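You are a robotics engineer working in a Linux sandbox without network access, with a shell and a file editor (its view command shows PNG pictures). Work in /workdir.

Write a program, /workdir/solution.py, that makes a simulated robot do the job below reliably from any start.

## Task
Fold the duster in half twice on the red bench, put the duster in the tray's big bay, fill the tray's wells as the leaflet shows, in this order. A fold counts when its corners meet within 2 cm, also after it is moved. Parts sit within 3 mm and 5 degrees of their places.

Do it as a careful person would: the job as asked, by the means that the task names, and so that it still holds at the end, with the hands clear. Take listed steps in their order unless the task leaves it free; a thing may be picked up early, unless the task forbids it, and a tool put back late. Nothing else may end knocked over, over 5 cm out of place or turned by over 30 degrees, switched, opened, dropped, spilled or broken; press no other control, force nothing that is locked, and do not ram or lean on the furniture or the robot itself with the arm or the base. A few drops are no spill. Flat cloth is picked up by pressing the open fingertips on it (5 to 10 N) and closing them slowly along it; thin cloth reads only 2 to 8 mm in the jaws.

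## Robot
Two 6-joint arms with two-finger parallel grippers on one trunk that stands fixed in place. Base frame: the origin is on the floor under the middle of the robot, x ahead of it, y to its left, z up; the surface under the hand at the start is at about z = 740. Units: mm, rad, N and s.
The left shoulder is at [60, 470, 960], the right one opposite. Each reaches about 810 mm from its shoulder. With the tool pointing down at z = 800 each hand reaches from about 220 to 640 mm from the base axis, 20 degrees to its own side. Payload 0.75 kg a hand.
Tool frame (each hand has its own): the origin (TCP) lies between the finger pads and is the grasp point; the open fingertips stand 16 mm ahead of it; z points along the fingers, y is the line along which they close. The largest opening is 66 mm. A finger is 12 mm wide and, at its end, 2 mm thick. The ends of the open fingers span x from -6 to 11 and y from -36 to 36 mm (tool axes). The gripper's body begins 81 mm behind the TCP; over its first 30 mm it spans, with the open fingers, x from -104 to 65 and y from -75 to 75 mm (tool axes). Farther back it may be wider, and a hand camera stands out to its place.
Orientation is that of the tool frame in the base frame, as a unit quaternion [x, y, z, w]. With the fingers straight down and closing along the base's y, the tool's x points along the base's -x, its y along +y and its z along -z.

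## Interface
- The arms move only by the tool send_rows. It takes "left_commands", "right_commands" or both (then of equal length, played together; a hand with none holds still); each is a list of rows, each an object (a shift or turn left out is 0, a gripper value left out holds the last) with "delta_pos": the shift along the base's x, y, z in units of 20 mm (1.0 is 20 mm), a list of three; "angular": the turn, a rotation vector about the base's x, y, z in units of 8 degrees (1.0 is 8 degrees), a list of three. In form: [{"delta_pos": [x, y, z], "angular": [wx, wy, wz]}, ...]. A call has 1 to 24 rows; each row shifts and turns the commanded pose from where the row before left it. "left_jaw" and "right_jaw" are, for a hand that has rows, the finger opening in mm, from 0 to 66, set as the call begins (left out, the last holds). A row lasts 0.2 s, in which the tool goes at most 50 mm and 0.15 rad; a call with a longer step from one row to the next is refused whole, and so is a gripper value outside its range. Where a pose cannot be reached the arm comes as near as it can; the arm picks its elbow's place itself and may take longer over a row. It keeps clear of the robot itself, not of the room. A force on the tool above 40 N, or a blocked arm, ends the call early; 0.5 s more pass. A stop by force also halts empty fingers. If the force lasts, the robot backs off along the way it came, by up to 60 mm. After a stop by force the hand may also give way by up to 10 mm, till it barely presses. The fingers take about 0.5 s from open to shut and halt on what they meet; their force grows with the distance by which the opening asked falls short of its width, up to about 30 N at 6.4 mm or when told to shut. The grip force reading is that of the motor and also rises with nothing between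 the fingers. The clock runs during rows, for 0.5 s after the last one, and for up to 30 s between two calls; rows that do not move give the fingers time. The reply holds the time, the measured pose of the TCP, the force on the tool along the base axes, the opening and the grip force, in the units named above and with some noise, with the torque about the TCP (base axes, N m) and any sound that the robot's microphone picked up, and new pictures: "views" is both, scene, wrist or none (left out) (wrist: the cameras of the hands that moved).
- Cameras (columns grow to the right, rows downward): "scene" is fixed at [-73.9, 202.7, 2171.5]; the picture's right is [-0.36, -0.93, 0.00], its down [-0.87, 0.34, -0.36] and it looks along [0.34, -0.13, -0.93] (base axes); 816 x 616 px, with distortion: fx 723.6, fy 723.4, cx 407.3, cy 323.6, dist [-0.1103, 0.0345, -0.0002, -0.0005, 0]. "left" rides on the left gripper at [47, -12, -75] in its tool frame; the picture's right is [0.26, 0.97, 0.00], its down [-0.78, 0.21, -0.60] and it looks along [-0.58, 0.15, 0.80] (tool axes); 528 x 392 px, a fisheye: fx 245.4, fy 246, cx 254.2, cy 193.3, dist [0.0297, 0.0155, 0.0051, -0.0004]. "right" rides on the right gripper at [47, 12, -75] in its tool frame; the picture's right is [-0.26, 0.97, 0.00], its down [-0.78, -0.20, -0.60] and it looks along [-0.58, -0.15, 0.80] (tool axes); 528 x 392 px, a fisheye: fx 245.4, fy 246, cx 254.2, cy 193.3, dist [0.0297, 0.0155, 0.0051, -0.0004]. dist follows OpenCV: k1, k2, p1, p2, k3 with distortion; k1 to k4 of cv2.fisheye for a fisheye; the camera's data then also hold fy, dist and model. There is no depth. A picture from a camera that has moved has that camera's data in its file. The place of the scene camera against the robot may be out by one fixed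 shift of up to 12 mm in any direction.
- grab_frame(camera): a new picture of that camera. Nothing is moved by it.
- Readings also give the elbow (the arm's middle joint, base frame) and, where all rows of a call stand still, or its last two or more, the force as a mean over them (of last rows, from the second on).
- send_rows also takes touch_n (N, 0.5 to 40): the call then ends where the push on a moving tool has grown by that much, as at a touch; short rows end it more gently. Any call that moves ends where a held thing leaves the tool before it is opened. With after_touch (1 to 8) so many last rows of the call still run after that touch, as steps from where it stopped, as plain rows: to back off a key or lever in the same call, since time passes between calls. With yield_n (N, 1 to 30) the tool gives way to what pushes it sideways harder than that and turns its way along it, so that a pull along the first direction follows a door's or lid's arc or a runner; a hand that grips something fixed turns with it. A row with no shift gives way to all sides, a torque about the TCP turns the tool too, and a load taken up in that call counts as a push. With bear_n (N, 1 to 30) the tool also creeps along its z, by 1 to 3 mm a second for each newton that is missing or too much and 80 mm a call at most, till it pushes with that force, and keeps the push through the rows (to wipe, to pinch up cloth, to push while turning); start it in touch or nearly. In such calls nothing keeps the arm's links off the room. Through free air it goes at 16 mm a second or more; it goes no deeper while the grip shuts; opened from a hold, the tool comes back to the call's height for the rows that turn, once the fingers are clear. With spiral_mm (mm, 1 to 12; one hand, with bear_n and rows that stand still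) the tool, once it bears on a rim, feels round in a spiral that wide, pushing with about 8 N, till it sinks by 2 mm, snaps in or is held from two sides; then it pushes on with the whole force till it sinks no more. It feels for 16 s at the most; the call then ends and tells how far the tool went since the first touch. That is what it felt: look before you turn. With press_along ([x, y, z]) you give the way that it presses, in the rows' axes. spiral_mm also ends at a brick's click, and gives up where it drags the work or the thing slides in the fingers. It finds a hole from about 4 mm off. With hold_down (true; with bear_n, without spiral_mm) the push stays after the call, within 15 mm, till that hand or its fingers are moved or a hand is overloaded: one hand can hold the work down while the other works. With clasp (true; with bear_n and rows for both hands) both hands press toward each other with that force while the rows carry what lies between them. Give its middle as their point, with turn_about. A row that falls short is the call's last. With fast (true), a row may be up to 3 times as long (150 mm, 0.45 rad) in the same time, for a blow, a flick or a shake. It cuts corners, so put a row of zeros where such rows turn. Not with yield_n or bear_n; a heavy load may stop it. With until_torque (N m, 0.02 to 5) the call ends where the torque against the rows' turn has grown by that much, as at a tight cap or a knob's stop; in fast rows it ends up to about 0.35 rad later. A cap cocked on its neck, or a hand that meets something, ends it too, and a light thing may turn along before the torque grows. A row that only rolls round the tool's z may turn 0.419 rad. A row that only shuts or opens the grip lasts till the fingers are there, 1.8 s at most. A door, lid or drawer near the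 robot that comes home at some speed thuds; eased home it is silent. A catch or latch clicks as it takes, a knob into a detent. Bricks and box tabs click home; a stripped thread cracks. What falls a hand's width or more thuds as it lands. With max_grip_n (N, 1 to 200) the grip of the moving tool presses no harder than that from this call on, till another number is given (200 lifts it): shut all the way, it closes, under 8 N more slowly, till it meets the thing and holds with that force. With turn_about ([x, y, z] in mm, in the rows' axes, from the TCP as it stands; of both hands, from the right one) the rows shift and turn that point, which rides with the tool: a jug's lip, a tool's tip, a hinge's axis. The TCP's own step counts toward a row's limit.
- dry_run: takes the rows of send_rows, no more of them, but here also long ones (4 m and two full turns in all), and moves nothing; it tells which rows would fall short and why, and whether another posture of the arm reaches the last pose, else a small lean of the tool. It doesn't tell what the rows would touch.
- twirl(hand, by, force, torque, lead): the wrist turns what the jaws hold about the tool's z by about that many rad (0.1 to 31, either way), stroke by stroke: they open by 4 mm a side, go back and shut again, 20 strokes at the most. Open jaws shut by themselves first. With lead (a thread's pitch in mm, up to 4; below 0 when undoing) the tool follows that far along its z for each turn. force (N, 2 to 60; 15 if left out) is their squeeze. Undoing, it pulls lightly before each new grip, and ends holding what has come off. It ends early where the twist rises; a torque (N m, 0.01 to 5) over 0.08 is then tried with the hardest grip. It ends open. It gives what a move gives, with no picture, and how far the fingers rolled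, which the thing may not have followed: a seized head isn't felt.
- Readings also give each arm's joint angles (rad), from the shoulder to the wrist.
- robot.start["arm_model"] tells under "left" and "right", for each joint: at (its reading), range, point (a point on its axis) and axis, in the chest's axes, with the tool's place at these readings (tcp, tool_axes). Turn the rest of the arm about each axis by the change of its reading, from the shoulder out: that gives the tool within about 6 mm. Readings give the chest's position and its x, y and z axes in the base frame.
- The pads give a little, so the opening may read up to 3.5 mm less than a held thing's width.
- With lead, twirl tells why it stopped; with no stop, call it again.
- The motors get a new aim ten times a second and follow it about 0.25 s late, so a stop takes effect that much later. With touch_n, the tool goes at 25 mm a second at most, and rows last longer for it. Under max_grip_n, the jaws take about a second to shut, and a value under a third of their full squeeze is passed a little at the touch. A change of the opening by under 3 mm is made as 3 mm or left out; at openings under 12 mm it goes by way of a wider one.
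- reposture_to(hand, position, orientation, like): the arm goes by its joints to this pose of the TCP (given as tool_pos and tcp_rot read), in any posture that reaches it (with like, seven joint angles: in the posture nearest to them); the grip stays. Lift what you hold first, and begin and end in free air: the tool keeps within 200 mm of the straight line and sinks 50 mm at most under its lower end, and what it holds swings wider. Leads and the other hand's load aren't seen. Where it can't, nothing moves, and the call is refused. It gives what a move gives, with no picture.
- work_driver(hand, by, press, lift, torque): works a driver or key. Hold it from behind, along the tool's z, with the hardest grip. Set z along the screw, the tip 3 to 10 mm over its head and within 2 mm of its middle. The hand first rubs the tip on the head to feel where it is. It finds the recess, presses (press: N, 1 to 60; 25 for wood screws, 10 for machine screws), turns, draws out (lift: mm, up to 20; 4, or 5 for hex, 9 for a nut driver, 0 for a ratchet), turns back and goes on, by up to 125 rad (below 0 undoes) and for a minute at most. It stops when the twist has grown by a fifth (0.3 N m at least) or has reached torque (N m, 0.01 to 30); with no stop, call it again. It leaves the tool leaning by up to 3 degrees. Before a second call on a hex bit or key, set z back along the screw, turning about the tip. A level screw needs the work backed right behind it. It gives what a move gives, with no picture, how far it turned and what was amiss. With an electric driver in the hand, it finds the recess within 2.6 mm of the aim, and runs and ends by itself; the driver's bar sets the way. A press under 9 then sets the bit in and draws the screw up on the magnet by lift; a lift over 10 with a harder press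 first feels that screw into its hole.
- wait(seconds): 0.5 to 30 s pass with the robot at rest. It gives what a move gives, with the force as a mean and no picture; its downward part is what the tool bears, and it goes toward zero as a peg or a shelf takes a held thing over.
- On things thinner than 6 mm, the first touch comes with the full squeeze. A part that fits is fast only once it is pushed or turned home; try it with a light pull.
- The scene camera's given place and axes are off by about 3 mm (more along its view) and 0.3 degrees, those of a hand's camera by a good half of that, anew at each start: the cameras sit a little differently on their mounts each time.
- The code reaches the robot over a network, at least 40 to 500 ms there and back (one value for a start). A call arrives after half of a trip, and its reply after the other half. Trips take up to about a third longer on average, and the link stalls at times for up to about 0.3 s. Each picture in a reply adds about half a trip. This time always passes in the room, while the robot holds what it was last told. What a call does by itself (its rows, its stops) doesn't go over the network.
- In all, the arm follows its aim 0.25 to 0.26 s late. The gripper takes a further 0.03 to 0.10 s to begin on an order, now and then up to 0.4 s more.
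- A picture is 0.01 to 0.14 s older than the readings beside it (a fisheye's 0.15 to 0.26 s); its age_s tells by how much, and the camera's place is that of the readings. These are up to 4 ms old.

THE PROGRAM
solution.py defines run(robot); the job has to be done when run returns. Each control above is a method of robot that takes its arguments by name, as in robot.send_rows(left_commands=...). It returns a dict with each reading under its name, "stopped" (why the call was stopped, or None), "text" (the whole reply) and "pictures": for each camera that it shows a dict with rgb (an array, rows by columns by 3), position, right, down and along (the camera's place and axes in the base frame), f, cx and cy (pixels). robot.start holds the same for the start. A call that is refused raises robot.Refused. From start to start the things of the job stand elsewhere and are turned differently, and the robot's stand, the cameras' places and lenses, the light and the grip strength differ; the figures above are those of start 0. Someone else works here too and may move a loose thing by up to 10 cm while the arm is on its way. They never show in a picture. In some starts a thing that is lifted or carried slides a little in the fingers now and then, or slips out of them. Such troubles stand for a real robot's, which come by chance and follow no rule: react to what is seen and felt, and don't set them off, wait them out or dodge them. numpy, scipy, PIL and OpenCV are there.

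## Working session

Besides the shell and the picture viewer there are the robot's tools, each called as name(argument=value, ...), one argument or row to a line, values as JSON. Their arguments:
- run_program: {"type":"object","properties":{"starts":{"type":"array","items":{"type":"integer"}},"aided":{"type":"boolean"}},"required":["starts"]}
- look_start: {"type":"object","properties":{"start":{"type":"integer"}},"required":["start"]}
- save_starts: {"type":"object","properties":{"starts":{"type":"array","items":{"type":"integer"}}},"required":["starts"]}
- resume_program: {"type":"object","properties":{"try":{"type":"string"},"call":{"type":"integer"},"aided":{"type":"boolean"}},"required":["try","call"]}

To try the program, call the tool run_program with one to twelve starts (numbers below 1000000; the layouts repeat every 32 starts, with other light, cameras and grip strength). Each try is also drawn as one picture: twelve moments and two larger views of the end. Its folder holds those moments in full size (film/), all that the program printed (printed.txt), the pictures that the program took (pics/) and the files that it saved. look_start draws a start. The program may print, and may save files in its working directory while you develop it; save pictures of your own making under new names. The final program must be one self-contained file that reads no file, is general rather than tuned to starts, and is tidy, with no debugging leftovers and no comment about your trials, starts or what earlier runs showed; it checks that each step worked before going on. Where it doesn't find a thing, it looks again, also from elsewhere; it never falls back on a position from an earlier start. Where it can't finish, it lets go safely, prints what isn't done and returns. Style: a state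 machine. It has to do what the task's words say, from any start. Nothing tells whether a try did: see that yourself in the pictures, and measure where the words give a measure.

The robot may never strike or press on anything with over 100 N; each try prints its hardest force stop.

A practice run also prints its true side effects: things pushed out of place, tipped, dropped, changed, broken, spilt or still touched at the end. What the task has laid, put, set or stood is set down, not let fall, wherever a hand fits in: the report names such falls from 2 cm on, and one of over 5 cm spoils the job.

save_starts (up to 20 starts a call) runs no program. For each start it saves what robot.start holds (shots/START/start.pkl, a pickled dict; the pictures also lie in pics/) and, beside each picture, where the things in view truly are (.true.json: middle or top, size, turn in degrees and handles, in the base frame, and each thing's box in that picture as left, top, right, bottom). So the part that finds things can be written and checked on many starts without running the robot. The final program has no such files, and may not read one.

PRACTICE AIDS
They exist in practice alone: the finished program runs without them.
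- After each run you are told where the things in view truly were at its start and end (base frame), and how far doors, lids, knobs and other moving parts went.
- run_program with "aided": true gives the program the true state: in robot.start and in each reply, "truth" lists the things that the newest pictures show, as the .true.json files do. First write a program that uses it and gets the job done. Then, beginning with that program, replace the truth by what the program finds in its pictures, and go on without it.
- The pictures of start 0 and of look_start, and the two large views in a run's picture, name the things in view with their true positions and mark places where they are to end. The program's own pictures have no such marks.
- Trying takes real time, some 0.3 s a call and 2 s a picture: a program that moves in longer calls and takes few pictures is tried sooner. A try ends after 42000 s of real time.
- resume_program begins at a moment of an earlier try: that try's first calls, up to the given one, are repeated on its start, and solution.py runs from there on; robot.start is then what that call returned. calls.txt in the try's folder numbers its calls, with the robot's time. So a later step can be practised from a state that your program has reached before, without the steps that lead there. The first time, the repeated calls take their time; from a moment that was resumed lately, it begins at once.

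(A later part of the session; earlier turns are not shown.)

View /workdir/tmp/a.png

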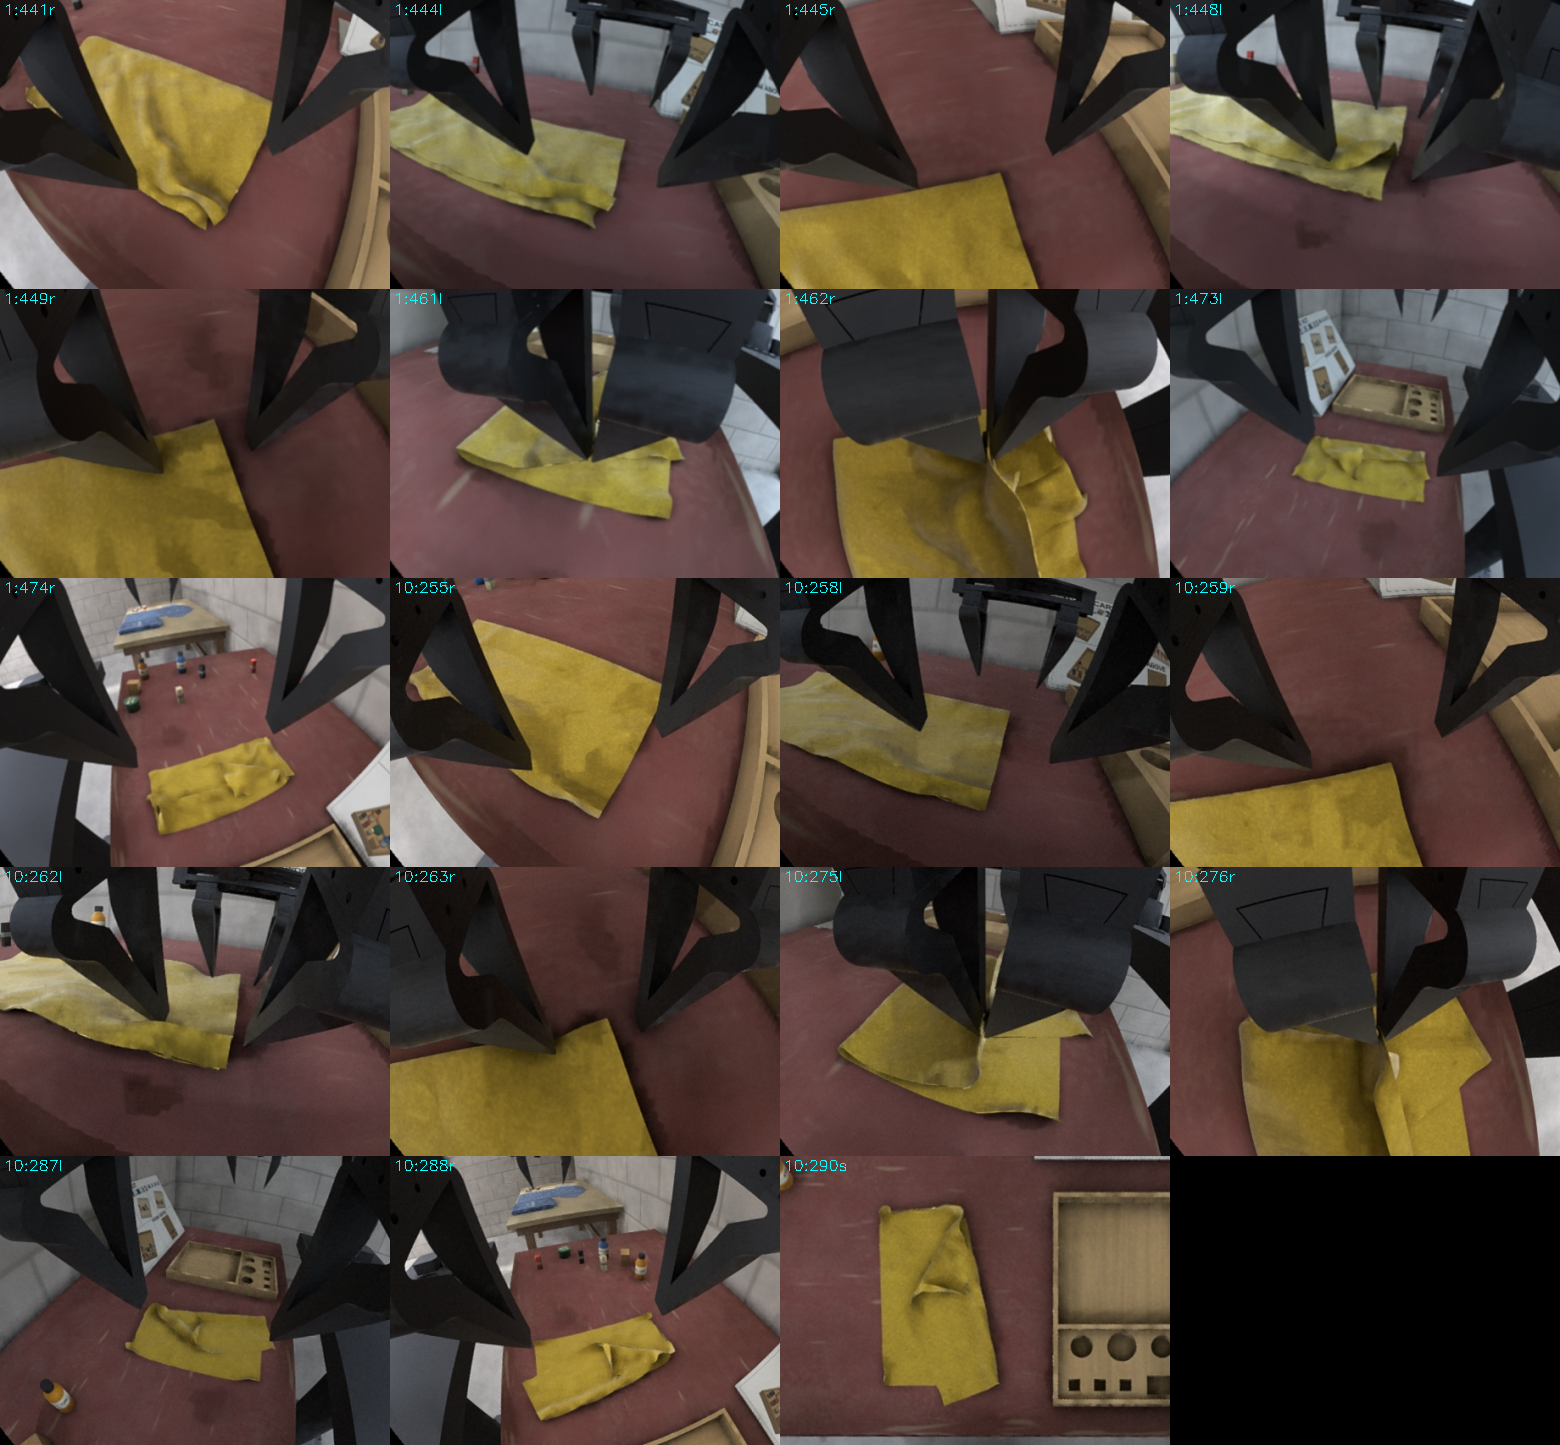

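```bash
cd /workdir/dev; wc ../runs/052_start1/printed.txt ../runs/052_start1/log.txt; for s in 0 1 10 2 22 24 4 8 9; do echo == $s; grep -h -E "   scoop" ../runs/052_start$s/log.txt | cut -c1-260; done
```

```text
    0     0     0 ../runs/052_start1/printed.txt
  448  5350 34506 ../runs/052_start1/log.txt
  448  5350 34506 total
== 0
[187]    scoop [('l', -5, 36, array([-2. , -0.4,  4.8]), array([-6.,  4., 19.]), ''), ('r', -4, 3, array([ 0.1, -0.6, -1.2]), array([-1., -1., 10.]), '')]
[192]    scooped [2.8, 2.2] [array([338.7, -33.2, 751.3]), array([457.6, -47.5, 752.9])]
[534]    scoop [('l', -2, 35, array([ 0.6, -0.8,  4.7]), array([-7., 15., 13.]), ''), ('r', -2, 2, array([-0.3, -0.7, -1. ]), array([-2., -0., 10.]), '')]
[539]    scooped [2.0, 2.2] [array([344. , -48.1, 755. ]), array([462.9, -57.5, 752.9])]
== 1
[289]    scoop [('l', -10, 28, array([-0.2, -0.7,  2.1]), array([-7., 19., 12.]), ''), ('r', 3, 8, array([-2.6, -1.2, -0.7]), array([ 3.,  2., 14.]), '')]
[294]    scooped [2.2, 8.9] [array([337.2, -64.9, 752.9]), array([455.2, -62.5, 753.5])]
[449]    scoop [('l', 0, 35, array([-0.4, -0.6,  3. ]), array([-7., 15., 13.]), ''), ('r', 0, 2, array([-1.4, -1.5, -1. ]), array([-6., -6., 10.]), '')]
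[454]    scooped [9.1, 2.6] [array([346.2, -50.4, 751.3]), array([463.5, -52.8, 753.1])]
== 10
[263]    scoop [('l', -1, 36, array([0. , 1.1, 3.8]), array([-5., 11., 14.]), ''), ('r', 0, 3, array([ 0.2, -1.7, -0.9]), array([ 1.,  1., 14.]), '')]
[268]    scooped [7.9, 1.4] [array([345.1, -53.3, 756.3]), array([464.3, -58.5, 753.2])]
[357]    scoop [('l', -4, 28, array([ 0.2, -2.1,  3. ]), array([-5., 13., 10.]), ''), ('r', -4, 2, array([-0.5, -1.5, -0.7]), array([-4., -4., 11.]), '')]
[362]    scooped [1.6, 7.2] [array([323. , -48.7, 756.6]), array([450. , -63. , 750.6])]
== 2
[510]    scoop [('l', -2, 28, array([-0.1,  0.9,  2.2]), array([-3.,  5., 11.]), ''), ('r', -2, 3, array([-1.9, -1.2, -1. ]), array([ 0.,  1., 16.]), '')]
[515]    scooped [1.9, 2.2] [array([337.2, -45.4, 751.7]), array([461.2, -57.9, 750.5])]
== 22
[194]    scoop [('l', -14, 28, array([0.5, 1.9, 3. ]), array([-2.,  4., 16.]), ''), ('r', 10, 7, array([ 0.2, -1.1, -0.2]), array([-2., -1., 15.]), '')]
[199]    scooped [2.3, 7.6] [array([334. , -48.1, 755.8]), array([458.6, -59.4, 748.2])]
[339]    scoop [('l', -13, 35, array([ 1.2, -0.4,  4.2]), array([-7., 19., 15.]), ''), ('r', -1, 2, array([-1.2, -1. , -0.5]), array([ 2.,  0., 15.]), '')]
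[344]    scooped [2.7, 7.6] [array([337.7, -52.4, 756.3]), array([453.9, -58.1, 752.6])]
== 24
[224]    scoop [('l', -2, 29, array([-0.6,  0.6,  1.1]), array([-1., -2., 14.]), ''), ('r', -2, 2, array([-1.4, -1.6, -1. ]), array([-11., -11.,  11.]), '')]
[229]    scooped [2.0, 2.4] [array([338.1, -50.7, 756.7]), array([466. , -52.7, 753.7])]
[352]    scoop [('l', -4, 29, array([-0.5, -0.9,  1.3]), array([-4.,  2., 17.]), ''), ('r', -2, 2, array([-0.9, -0.9, -0.9]), array([3., 4., 9.]), '')]
[357]    scooped [2.0, 3.4] [array([342.5, -49. , 751.3]), array([468.5, -58.8, 758.2])]
== 4
[350]    scoop [('l', -3, 28, array([-1.6,  0.3,  2.9]), array([-7., 14., 11.]), ''), ('r', -2, 8, array([-0.7, -0.2, -0.7]), array([-1., -0., 11.]), '')]
[355]    scooped [2.1, 2.1] [array([339.6, -49.3, 752. ]), array([457.4, -57.5, 758.2])]
[582]    scoop [('l', -3, 35, array([-0.6,  0.3,  3.4]), array([-8., 15., 14.]), ''), ('r', -2, 2, array([-0.7, -0.8, -1.2]), array([ 1.,  2., 16.]), '')]
[587]    scooped [8.7, 7.5] [array([340.4, -22. , 748. ]), array([464.8, -29.9, 769.2])]
== 8
[366]    scoop [('l', -4, 35, array([-1.3, -1. ,  2.6]), array([-8., 15., 13.]), ''), ('r', -3, 2, array([-0.9, -0.4, -1.2]), array([-1., -2., 10.]), '')]
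[371]    scooped [2.2, 2.6] [array([335.4, -40.1, 753.4]), array([454.8, -51.7, 758.3])]
[508]    scoop [('l', 0, 35, array([-0.2,  1.1,  2.3]), array([-7., 15., 12.]), ''), ('r', 0, 2, array([-1.5, -2. , -1.3]), array([ 1.,  2., 10.]), '')]
[513]    scooped [2.4, 2.2] [array([352.6, -36.6, 754.8]), array([471.1, -44.8, 751.3])]
[716]    scoop [('l', -1, 35, array([-0.7,  0.3,  2.4]), array([-7., 14., 11.]), ''), ('r', 0, 2, array([-1.3, -1.1, -1.2]), array([-1.,  0., 15.]), '')]
[721]    scooped [2.4, 2.4] [array([350.3, -44.8, 754.9]), array([467.7, -51.9, 750.2])]
== 9
[224]    scoop [('l', -24, 41, array([-0.5, -2.8,  4.6]), array([-10.,  18.,  15.]), ''), ('r', 0, 7, array([-1.8, -2.1, -1.3]), array([-9., -6., 10.]), '')]
[229]    scooped [2.3, 2.5] [array([398.7, -69.2, 753.1]), array([513.8, -75.2, 751. ])]
[409]    scoop [('l', -15, 42, array([-0. , -2. ,  4.5]), array([-9., 15., 14.]), ''), ('r', -2, 7, array([-1.7, -1.7, -1.1]), array([2., 2., 9.]), '')]
[414]    scooped [2.5, 3.8] [array([394.3, -63. , 752.8]), array([511.9, -72.7, 749.9])]
[773]    scoop [('l', -27, 41, array([-1. , -2.2,  4.4]), array([-10.,  18.,  15.]), ''), ('r', -2, 2, array([-2.7, -2.2, -2.4]), array([-4., -2., 11.]), '')]
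[778]    scooped [2.2, 2.0] [array([391. , -86.3, 751.1]), array([506.1, -92.4, 748.2])]
```

```bash
cd /workdir/dev; sed -n '/folding the duster/,$p' src_v5/45_fold.py; cat exp28.py; cat devtail.py
```

```text
# ---------------------------------------------------------------- folding the duster

def take_hem(rig, site, corners):
    """Pinch the spread duster's near edge beside its two corners."""
    _, way, ahead = edge_axes(corners)
    edges = {arm: Edge(corner.point - way * arm.side * HEM_MARGIN, ahead) for arm, corner in corners.items()}
    _, poses = best_pair({arm: edge.poses(arm, site, HEM_BITE - EDGE_GAP / 2, facing(-way * arm.side, 10))
                          for arm, edge in edges.items()})
    pinch(rig, find_edges(rig, site, edges, poses), EDGE_GAP)
    check_holding(rig.arms)
    return Hold(rig, site, DUSTER - 2 * HEM_MARGIN - 3)


def fold_once(rig, site, corners):
    """Hang the duster by its near edge, draw its lower half onto the bench, lay the held edge on
    the trailing one and wipe it flat."""
    hold, length, (x, y) = take_hem(rig, site, corners), DUSTER - HEM_BITE, site.strip
    hold.lift(length, site.front + 60, site.lane)
    hold.draw_on(length, y, (site.front + 90, 150), (x + length - 40, 100))
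    hold.go(*(hold.at(x + ahead, y, height) for ahead, height in ((165, 112), (105, 98), (65, 55))),
            speed=80, rest=2)
    ends = {arm: CloseLook(rig.look(arm), site, np.array([x, y + arm.side * DUSTER / 2, CLOTH_Z]),
                           np.array([along(0), along(-arm.side * np.pi / 2)])) for arm in rig.arms}
    keep("truth", "over")
    middle, way, ahead = edge_axes(ends)
    if not are_sharp(ends) or abs(2 * norm(ends[rig.left].point - middle) - DUSTER) > 12:
        lay_flat(hold)
        raise Trouble("the duster's trailing edge did not lie flat")
    for short, height in ((4, 20), (0, 8)):
        hold.go(hold.at(*(middle + ahead * (HEM_BITE + short))[:2], height, heading(ahead)), speed=60, rest=2)
    dbg("   down", [rig.look(arm) and "" for arm in rig.arms])
    keep("truth", "down")
    wipe_off(rig, rig.arms, -ahead * 42)


def scoop(rig, site, arm, edge):
    """Take all plies at an edge: one finger pins them while the other pushes them up against it."""
    ahead = np.cross(edge.inward, UP)
    choices = pinch_poses(arm, site, edge.point + edge.inward * (SCOOP_BITE - SCOOP_GAP / 2),
                          heading(ahead), SCOOP_GAP, facing(ahead, 3, 21 * DEG))
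    p, axes = find_edges(rig, site, {arm: edge}, choices and {arm: choices[0][1]})[arm]
    pose = p + UP, turn(leaning(heading(edge.inward), 2.5 * DEG)) @ axes
    rig.move({arm: [shifted(pose, UP * 18)]}, jaws={arm: SCOOP_GAP})
    press(rig, {arm: pose})
    dbg("   scoop", arm.p - pose[0], arm.force, round(yaw_of(axes) / DEG), round(norm(tilt_of(axes)) / DEG), rig.look(arm) and "")
    for gap, lead in zip(np.linspace(SCOOP_GAP, 0, 4)[1:], (4, 0, 0)):
        rig.move({arm: [shifted(arm.aim, edge.inward * (SCOOP_GAP / 6 + lead))]}, jaws={arm: gap},
                 free=False, max_grip_n=40)
    rig.grip({arm: 0}, rows=4)


def fold_again(rig, site, corners):
    """Fold the once folded duster: the left hand carries its right end over to its left end and
    wipes it flat, while the right hand watches that no ply stays behind."""
    arm, watcher = rig.arms
    _, way, ahead = edge_axes(corners)
    edge = Edge(corners[watcher].point + ahead * 65, way)
    start, end = edge.point + way * SCOOP_BITE, corners[arm].point + ahead * 65 - way * (SCOOP_BITE + 4)
    arc = [arm.eased(start + (end - start) * share + UP * (9 + 96 * np.sin(share * np.pi) ** 0.8), heading(ahead),
                     leaning(heading(ahead), 18 * DEG) + leaning(heading(way), 10 * DEG * share), tip=TIP)
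           for share in np.linspace(0, 1, 11)]
    lookout = watcher.gazing(edge.point - way * 210 + UP * 160, edge.point)
    if not all(arc) or not lookout:
        raise Trouble("the folded duster lies out of reach")
    travel(rig, {watcher: lookout})
    scoop(rig, site, arm, edge)
    rig.move({arm: arc[1:6]}, speed=70, rest=2)
    whole = Outline([rig.look(watcher)], site).shows_bench(
        corners[watcher].point + (way + ahead) * 30 + BALL * 14).mean() > 0.7
    dbg("   carried", arm.gap, whole)
    keep("truth", "carried")
    rig.move({arm: arc[6:] if whole else arc[4::-1]}, speed=70)
    dbg("   down", tip_of(arm) - end, rig.look(arm) and "")
    check_holding([arm])
    keep("truth", "down")
    wipe_off(rig, [arm], way * (42 if whole else -20))
    if not whole:
        raise Trouble("a ply of the duster stayed behind")


def draw_near(rig, site, corner):
    """Have the left hand draw the folded duster by its closed corner into the right hand's reach."""
    arm = rig.left
    pinch_corner(rig, site, arm, corner, PACKET_GAP, backward=0)
    pose = arm.eased(at_height(tip_of(arm) + [10, -110, 0], BENCH_Z + 14), yaw_of(arm.axes), tip=TIP)
    rig.move({arm: [pose or arm.aim]}, speed=60)
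    release(rig, [arm])


def stow(rig, site, corner):
    """Draw the folded duster over the tray's rim into the big bay, by its closed corner."""
    arm, way = rig.right, along(site.tray[2] - np.pi / 4)
    yaw = heading(-way) + pinch_corner(rig, site, arm, corner, PACKET_GAP, backward=0)
    end = site.on_tray(*BIG_BAY[:2], TRAY_FLOOR_Z) + way * 94
    route = [arm.eased(end - way * back + UP * height, yaw, tip=TIP)
             for back, height in ((280, 55), (200, 62), (120, 62), (50, 45), (0, 14))
             if back < max((end - tip_of(arm)) @ way, 60)]
    if not all(route) or not rig.move({arm: route}, speed=60):
        raise Trouble("the duster could not be drawn into the tray")
    check_holding([arm])
    release(rig, [arm])

import json
def TC(): return np.array(_Rec.me.truth['duster']['own_corners'])
def rec(tag,**k): dbg('REC',json.dumps(dict(tag=tag,C=TC().round(1).tolist(),**{a:(np.round(b,1).tolist() if isinstance(b,np.ndarray) else b) for a,b in k.items()})))
F1S={'A':(22,21,6,0,0),'B':(16,15,6,0,0),'C':(22,21,22,0,0),'D':(30,29,30,0,0),'E':(22,32,6,14,0),'F':(22,32,4,14,1),'G':(30,44,4,18,1)}
def f1(rig,site,corners,v,margin):
    gap,bite,height,rev,prs=F1S[v]
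    _, way, ahead = edge_axes(corners)
    edges = {arm: Edge(corner.point - way * arm.side * margin, ahead) for arm, corner in corners.items()}
    _, poses = best_pair({arm: edge.poses(arm, site, bite - gap / 2, facing(-way * arm.side, 10)) for arm, edge in edges.items()})
    poses=find_edges(rig, site, edges, poses);rec('before',v=v,margin=margin)
    pinch(rig, poses, gap);rec('pinched',v=v,gaps=[a.gap for a in rig.arms],tips=np.array([tip_of(a) for a in rig.arms]))
    if min(a.gap for a in rig.arms)<EMPTY_GAP:
        [rig.look(a) for a in rig.arms]
        rig.move({a:[shifted(p,UP*5-ahead*gap/2)] for a,p in poses.items()},speed=50);release(rig,rig.arms)
        raise Trouble('empty')
    hold=Hold(rig, site, DUSTER - 2 * margin - 3)
    length,(x,y)=DUSTER-bite,site.strip;x+=8
    hold.lift(length, site.front + 60, site.lane)
    hold.draw_on(length, y, (site.front + 90, 150), (x + length - 40, 100))
    hold.go(*(hold.at(x + a, y, h) for a, h in ((165, 112), (105, 98), (65, 55))),speed=80, rest=2)
    ends = {arm: CloseLook(rig.look(arm), site, np.array([x, y + arm.side * DUSTER / 2, CLOTH_Z]),np.array([along(0), along(-arm.side * np.pi / 2)])) for arm in rig.arms}
    rec('over',v=v,ends=np.array([e.point for e in ends.values()]),blunt=np.array([min(e.blunt,99) for e in ends.values()]))
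    middle, way, ahead = edge_axes(ends)
    if not are_sharp(ends) or abs(2 * norm(ends[rig.left].point - middle) - DUSTER) > 20:
        lay_flat(hold)
        raise Trouble("the duster's trailing edge did not lie flat")
    t=bite-prs*gap/2
    steps=[(t+4,20),(t,height)] if height<20 else [(t+height**2/280,height)]*2
    if rev: steps=[(t-rev*.6,rev+8),(t,height+2)]
    for a,h in steps: hold.go(hold.at(*(middle + ahead * a)[:2], h, heading(ahead)), speed=60, rest=2)
    if prs: press(rig,{a:shifted(p,-UP*(height)) for a,p in hold.last.items()})
    [rig.look(a) for a in rig.arms];rec('down',v=v,tips=np.array([tip_of(a) for a in rig.arms]))
    rig.grip(dict.fromkeys(rig.arms,gap+3 if prs else 50),rows=5)
    rig.move({a:[shifted(p,UP*50)] for a,p in hold.last.items()},speed=60,rest=2)
    [rig.look(a) for a in rig.arms];rec('F1',v=v,margin=margin)
def f2(rig,site,corners,gap,bite,at,plough,zw):
    global SCOOP_GAP,SCOOP_BITE
    SCOOP_GAP,SCOOP_BITE=gap,bite
    arm, watcher = rig.arms
    _, way, ahead = edge_axes(corners)
    edge = Edge(corners[watcher].point + ahead * at, way)
    start, end = edge.point + way * bite, corners[arm].point + ahead * at - way * (bite + 2)
    arc = [arm.eased(start + (end - start) * share + UP * (9 + 96 * np.sin(share * np.pi) ** 0.8), heading(ahead),
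                     leaning(heading(ahead), 18 * DEG) + leaning(heading(way), 10 * DEG * share), tip=TIP) for share in np.linspace(0, 1, 11)]
    lookout = watcher.gazing(edge.point - way * 210 + UP * 160, edge.point)
    if not all(arc) or not lookout: raise Trouble("the folded duster lies out of reach")
    travel(rig, {watcher: lookout});rec('strip',p=[gap,bite,at,plough,zw])
    scoop(rig, site, arm, edge)
    rig.move({arm: arc[1:6]}, speed=70, rest=2);rig.look(watcher);rec('carried',gap=arm.gap)
    rig.move({arm: arc[6:]}, speed=70);rig.look(arm);rec('down2',tip=tip_of(arm))
    check_holding([arm])
    if plough: wipe_off(rig,[arm],way*42)
    else:
        rig.grip({arm:50},rows=5);rig.move({arm:[shifted(arm.aim,UP*50)]},speed=60,rest=2)
    K=corners[arm].point
    over=arm.eased(K+(ahead-way)*25+UP*75,heading(ahead-way),tip=TIP)
    rig.move({arm:[over]},jaws={arm:OPEN},rest=3);rig.look(arm);rec('F2')
    if RNG.integers(2):
        d=unit(way-ahead*.25);p,ax=pitched(at_height(K+ahead*32-way*56,743),heading(d)-np.pi/2,0,TIP)
        rig.move({arm:[(p+UP*25,ax)]},jaws={arm:0});press(rig,{arm:(p,ax)});rig.look(arm)
        for gp in (16,32,48,64): rig.move({arm:[shifted(arm.aim,d*(8+4*(gp<20)))]},jaws={arm:gp},free=False)
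        rig.look(arm);rig.move({arm:[(p+UP*40+d*32,ax)]},speed=60)
        rig.move({arm:[over]},jaws={arm:OPEN},rest=3);rig.look(arm);rec('S')
    o=see_duster(rig,site)
    if not is_folded(o,2): return
    draw_near(rig,site,max(o.corners(), key=lambda corner: corner.point @ [1, -1, 0]))
    o=see_duster(rig,site);F=o.frame();K=F[0];way,ahead=unit(F[0]-F[1]),unit(F[3]-F[0]);rec('near')
    over=arm.eased(K+(ahead-way)*25+UP*75,heading(ahead-way),tip=TIP)
    for n,(a0,a1) in enumerate(((38,20),(60,45))):
        pin=pinch_poses(watcher,site,K+ahead*(a0+7)-way*135,heading(way),14,facing(way,1,35*DEG))
        s,e=K+ahead*a0-way*80,K+ahead*a1+way*15
        P=lambda q,z:pitched(at_height(q,z),heading(way),-21*DEG,TIP)
        pin=next((p for _,p in pin if apart({watcher:p,arm:P(s,745)},24)>10),None)
        if not pin or not arm.reaches(*P(s,745)): dbg('no pin');break
        if n==0: travel(rig,{arm:P(s+way*50,800),watcher:shifted(pin,UP*30)},jaws={arm:24,watcher:14})
        else: rig.move({arm:[P(s+way*50,800)]},jaws={arm:24});rig.move({watcher:[shifted(pin,UP*30)]})
        press(rig,{watcher:shifted(pin,UP*2)})
        rig.move({arm:[P(s+way*5,765)]});rig.move({arm:[P(s,zw+3)]},speed=50,free=False)
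        dbg('  wipe',tip_of(arm),arm.force)
        rig.move({arm:[P((s+e)/2,zw+3)]},speed=50,free=False);dbg('  wipe',tip_of(arm),arm.force);rig.look(arm)
        rig.move({arm:[P(e,zw+3),P(e+way*10,800)]},speed=50)
        rig.move({watcher:[shifted(pin,UP*30),shifted(pin,UP*70-way*160-ahead*20)]},speed=80)
        rig.move({arm:[over]},jaws={arm:OPEN},rest=3);rig.look(arm);rec('W%d'%n)
class Job3(Job):
    STATES={k:(999 if v[0]>11 else v[0],v[1]) for k,v in Job.STATES.items()}
    def fold_once(s):
        corners = see_near_corners(s.rig, s.site, s.outline)
        if not are_sharp(corners): return "spread"
        s.n=getattr(s,'n',RNG.integers(7))+1;v='AFBECGD'[s.n%7]
        f1(s.rig,s.site,corners,v,16 if v in 'FG' else int(RNG.choice([16,36])))
        return 'check_strip'
    def fold_again(s):
        C=TC();D=np.sort(norm(C[:,None]-C)[np.triu_indices(4,1)])
        corners = see_near_corners(s.rig, s.site, s.outline);rec('seen')
        if D[1]>14: return 'spread'
        f2(s.rig,s.site,corners,*[(42,32),(34,24)][RNG.integers(2)],int(RNG.choice([35,65])),int(RNG.integers(2)),int(RNG.choice([741,744])))
        return 'read_duster'
    def read_duster(s): return 'done' if s.rig.robot.tt>LIMIT else Job.read_duster(s)
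LIMIT=1500
def run(robot):
    global RNG
    RNG=np.random.default_rng(int(abs(robot.start['left_tool_pos'][0])*1000+robot.start['right_tool_pos'][2]*10))
    Job3(robot).work()


# ---- development only
import pickle as _pk, traceback as _tb, time as _time, base64 as _b64, zlib as _zl
_LOG=[];_TXT=open('log.txt','w');_STATE=[]
def dbg(*a):
    with np.printoptions(precision=1,suppress=True,linewidth=200):
        _TXT.write('[%d] '%(len(_LOG)-1)+' '.join(('%.2f'%x if isinstance(x,(float,np.floating)) else str(x)) for x in a)+'\n');_TXT.flush()
_print=print
def print(*a): dbg('PRINT',*a)
def _pack(r):
    r=dict(r);r.pop('text',None)
    r['pictures']={k:{**p,'rgb':cv2.imencode('.png',np.ascontiguousarray(p['rgb']))[1]} for k,p in r.get('pictures',{}).items()}
    return r
class _Rec:
    n=0;tt=0
    def __init__(s,robot):
        _Rec.me=s;s._r=robot;s.start=robot.start
        for c in ('left','right','scene'):
            if c not in s.start['pictures']: s.start['pictures'][c]=robot.grab_frame(camera=c)['pictures'][c];_Rec.n+=1
        s.Refused=robot.Refused;_LOG.append(('start',{},_pack(robot.start)));s.truth={};s._t(robot.start)
    def _t(s,r):
        t=r.get('truth') or []
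        for x in (t['things'] if isinstance(t,dict) else t): s.truth[x['name']]=x
    def __getattr__(s,n):
        def f(**k):
            r=getattr(s._r,n)(**k);_LOG.append((n,k,_pack(r)));s._t(r);s.last=r;s.tt=r.get('t',s.tt);_Rec.n+=1
            for l in r['text'].split('\n'):
                if l and not l.startswith(('t:','left_','right_','chest','picture','truth','taken')) and 'joints allow' not in l and 'stops so far' not in l: dbg('   >>',l[:250])
            return r
        return f
def _wrap(main):
    def run(robot):
        try: main(_Rec(robot))
        except Exception: dbg(_tb.format_exc());_print(_tb.format_exc()[-100:])
        pics=[p for l in _LOG for p in l[2]['pictures'].values()]
        for k in range(0,len(pics),40):
            _pk.dump([p['rgb'] for p in pics[k:k+40]],open('pics%d.pkl'%(k//40),'wb'))
        for k,p in enumerate(pics): p['rgb']=k
        _pk.dump((_LOG,_STATE),open('log.pkl','wb'))
    return run
def keep(*a):
    if a[0]=='rec': return rec(a[1],**a[2])
    if a[0] in('outline','truth'):
        d=_Rec.me.truth.get('duster');C=None
        if d:
            C=np.array(d['own_corners']);D=norm(C[:,None]-C)[np.triu_indices(4,1)]
            dbg('   TRUTH',a[1] if a[0]=='truth' else '',C.astype(int).tolist(),d.get('lies_open'),D[D<70].round(),{k:v for k,v in d.items() if k not in('name','centre','corners','top_z','own_corners','lies_open','box')} or '')
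        if a[0]=='outline': a=('outline',a[1].points,[(k.point,k.angle) for k in a[1].corners()],C)
    if a[0]=='off' and a[1] in _Rec.me.truth:
        T=_Rec.me.truth;t=T['wooden kit tray'];dbg('   TOFF',np.array(T[a[1]]['centre'])-t['centre']-[*WELLS[a[1]][:2],8+SHAPES[a[1]].height/2],t['yaw'])
    if a[0]=='state': dbg('STATE',*a[1:],'call',_Rec.n,'t',round(getattr(_Rec.me,'tt',0)))
    if a[0]=='part' and a[1] in _Rec.me.truth: t=_Rec.me.truth[a[1]];dbg('   TRUTH',t['centre'],t.get('yaw'),t.get('tilt'))
    _STATE.append((len(_LOG)-1,_Rec.n)+a)
def restore(rig,c):
    rig.scene_error=np.array(c[2])
    for a,e in zip(rig.arms,c[3:]): a.error=np.array(e);a.resync()
    return Site(np.array(c[0]),np.array(c[1]))
import json as _js
def TC(): return np.array(_Rec.me.truth['duster']['own_corners']) if 'duster' in _Rec.me.truth else np.zeros((4,3))
def rec(tag,**k): dbg('REC',_js.dumps(dict(tag=tag,C=TC().round(1).tolist(),**{a:(np.round(b,1).tolist() if isinstance(b,np.ndarray) else b) for a,b in k.items()})))
```

```bash
cd /workdir/dev; for v in 1 2 3 4; do echo "=== v$v"; grep -n -A3 "^def fold\|^def take_\|^def scoop\|^def wipe\|^def iron" src_v$v/*.py | grep -v "^--" | grep -E 'def |"""|^[^ ]*-    [A-Za-z].*\."""' | cut -c1-220; done; ls ../runs | cut -c1-3 | uniq -c | tr '\n' ' '
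```

```text
=== v1
src_v1/35_survey.py:43:def take_views(rig, poses):
src_v1/45_fold.py:236:def take_side(rig, site, outline):
src_v1/45_fold.py-237-    """Pinch the handiest side of the spread duster by its corners; None if there is none."""
src_v1/45_fold.py:252:def take_end(rig, site, outline):
src_v1/45_fold.py-253-    """Pinch an end of the once folded duster: first its folded corner, then the two loose
src_v1/45_fold.py-254-    ones, which lie toward the robot."""
src_v1/45_fold.py:277:def fold(hold, width, y):
src_v1/45_fold.py-278-    """Fold a held duster in half; False if it had to be laid down unfolded."""
src_v1/55_parts.py:78:def take_part(rig, site, arm, name, to_seat):
src_v1/55_parts.py-79-    """Close in on a part, looking anew after each move, and grasp it. Gives its pose in the hand."""
=== v2
src_v2/35_survey.py:42:def take_views(rig, poses):
src_v2/45_fold.py:10:def take_side(rig, site, outline, attempt):
src_v2/45_fold.py-11-    """Pinch one ply at both ends of a straight side; None if the duster has none within reach."""
src_v2/45_fold.py:108:def fold_once(rig, site, corners):
src_v2/45_fold.py-109-    """Lift the spread duster by the middles of two edges, so that it hangs double, and lay it
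src_v2/45_fold.py-110-    down. The upper half lies slacker, and so leaves a rim of the lower one bare."""
src_v2/45_fold.py:158:def fold_again(rig, site, outline, corners):
src_v2/45_fold.py-159-    """Lift the folded duster by the middles of its long sides, and lay it down toward the tray."""
src_v2/55_parts.py:78:def take_part(rig, site, arm, name, to_seat):
src_v2/55_parts.py-79-    """Close in on a part, looking anew after each move, and grasp it. Gives its pose in the hand."""
=== v3
src_v3/35_survey.py:42:def take_views(rig, poses):
src_v3/45_fold.py:11:def take_side(rig, site, outline, attempt):
src_v3/45_fold.py-12-    """Pinch one ply at both ends of a straight side; None if the duster has none within reach."""
src_v3/45_fold.py:124:def fold_once(rig, site, corners):
src_v3/45_fold.py-125-    """Fold the spread duster, taking it by the middles of two edges."""
src_v3/45_fold.py:134:def scoop(rig, poses, edges):
src_v3/45_fold.py-135-    """Take all plies at the edges: one finger pins them while the other pushes them up against it."""
src_v3/45_fold.py:151:def fold_again(rig, site, outline, corners):
src_v3/45_fold.py-152-    """Fold the once folded duster, taking it by the middles of its open edge and its crease."""
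src_v3/55_parts.py:78:def take_part(rig, site, arm, name, to_seat):
src_v3/55_parts.py-79-    """Close in on a part, looking anew after each move, and grasp it. Gives its pose in the hand."""
=== v4
src_v4/35_survey.py:49:def take_views(rig, poses):
src_v4/45_fold.py:11:def take_side(rig, site, outline, attempt):
src_v4/45_fold.py-12-    """Pinch one ply at both ends of a straight side; None if the duster has none within reach."""
src_v4/45_fold.py:112:def fold_once(rig, site, corners):
src_v4/45_fold.py-113-    """Lift the spread duster by the middles of two edges, so that it hangs double, and lay it down.
src_v4/45_fold.py:135:def scoop(rig, site, arm, edge):
src_v4/45_fold.py-136-    """Take all plies at an edge: one finger pins them while the other pushes them up against it."""
src_v4/45_fold.py:151:def fold_again(rig, site, corners):
src_v4/45_fold.py-152-    """Fold the once folded duster: the left hand carries its right end over to its left end and
src_v4/45_fold.py-153-    wipes it flat, while the right hand watches that no ply stays behind."""
src_v4/55_parts.py:82:def take_part(rig, site, arm, name, to_seat):
src_v4/55_parts.py-83-    """Close in on a part, looking anew after each move, and grasp it. Gives its pose in the hand."""
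      1 004       1 005       3 006       1 007       4 008       4 009       4 010       1 011       1 012       3 013       6 014       1 015       1 016       1 017       6 018       1 019       1 020       1 021       1 022       1 023       1 024       1 025       1 026       1 027       1 028       1 029       1 030       1 031       1 032       1 033       1 034       1 035       1 036       1 037       1 038       1 039       8 040       1 041       1 042       1 043       1 044       1 045       1 046       1 047      10 048       1 049      10 050      12 051      10 052 
```

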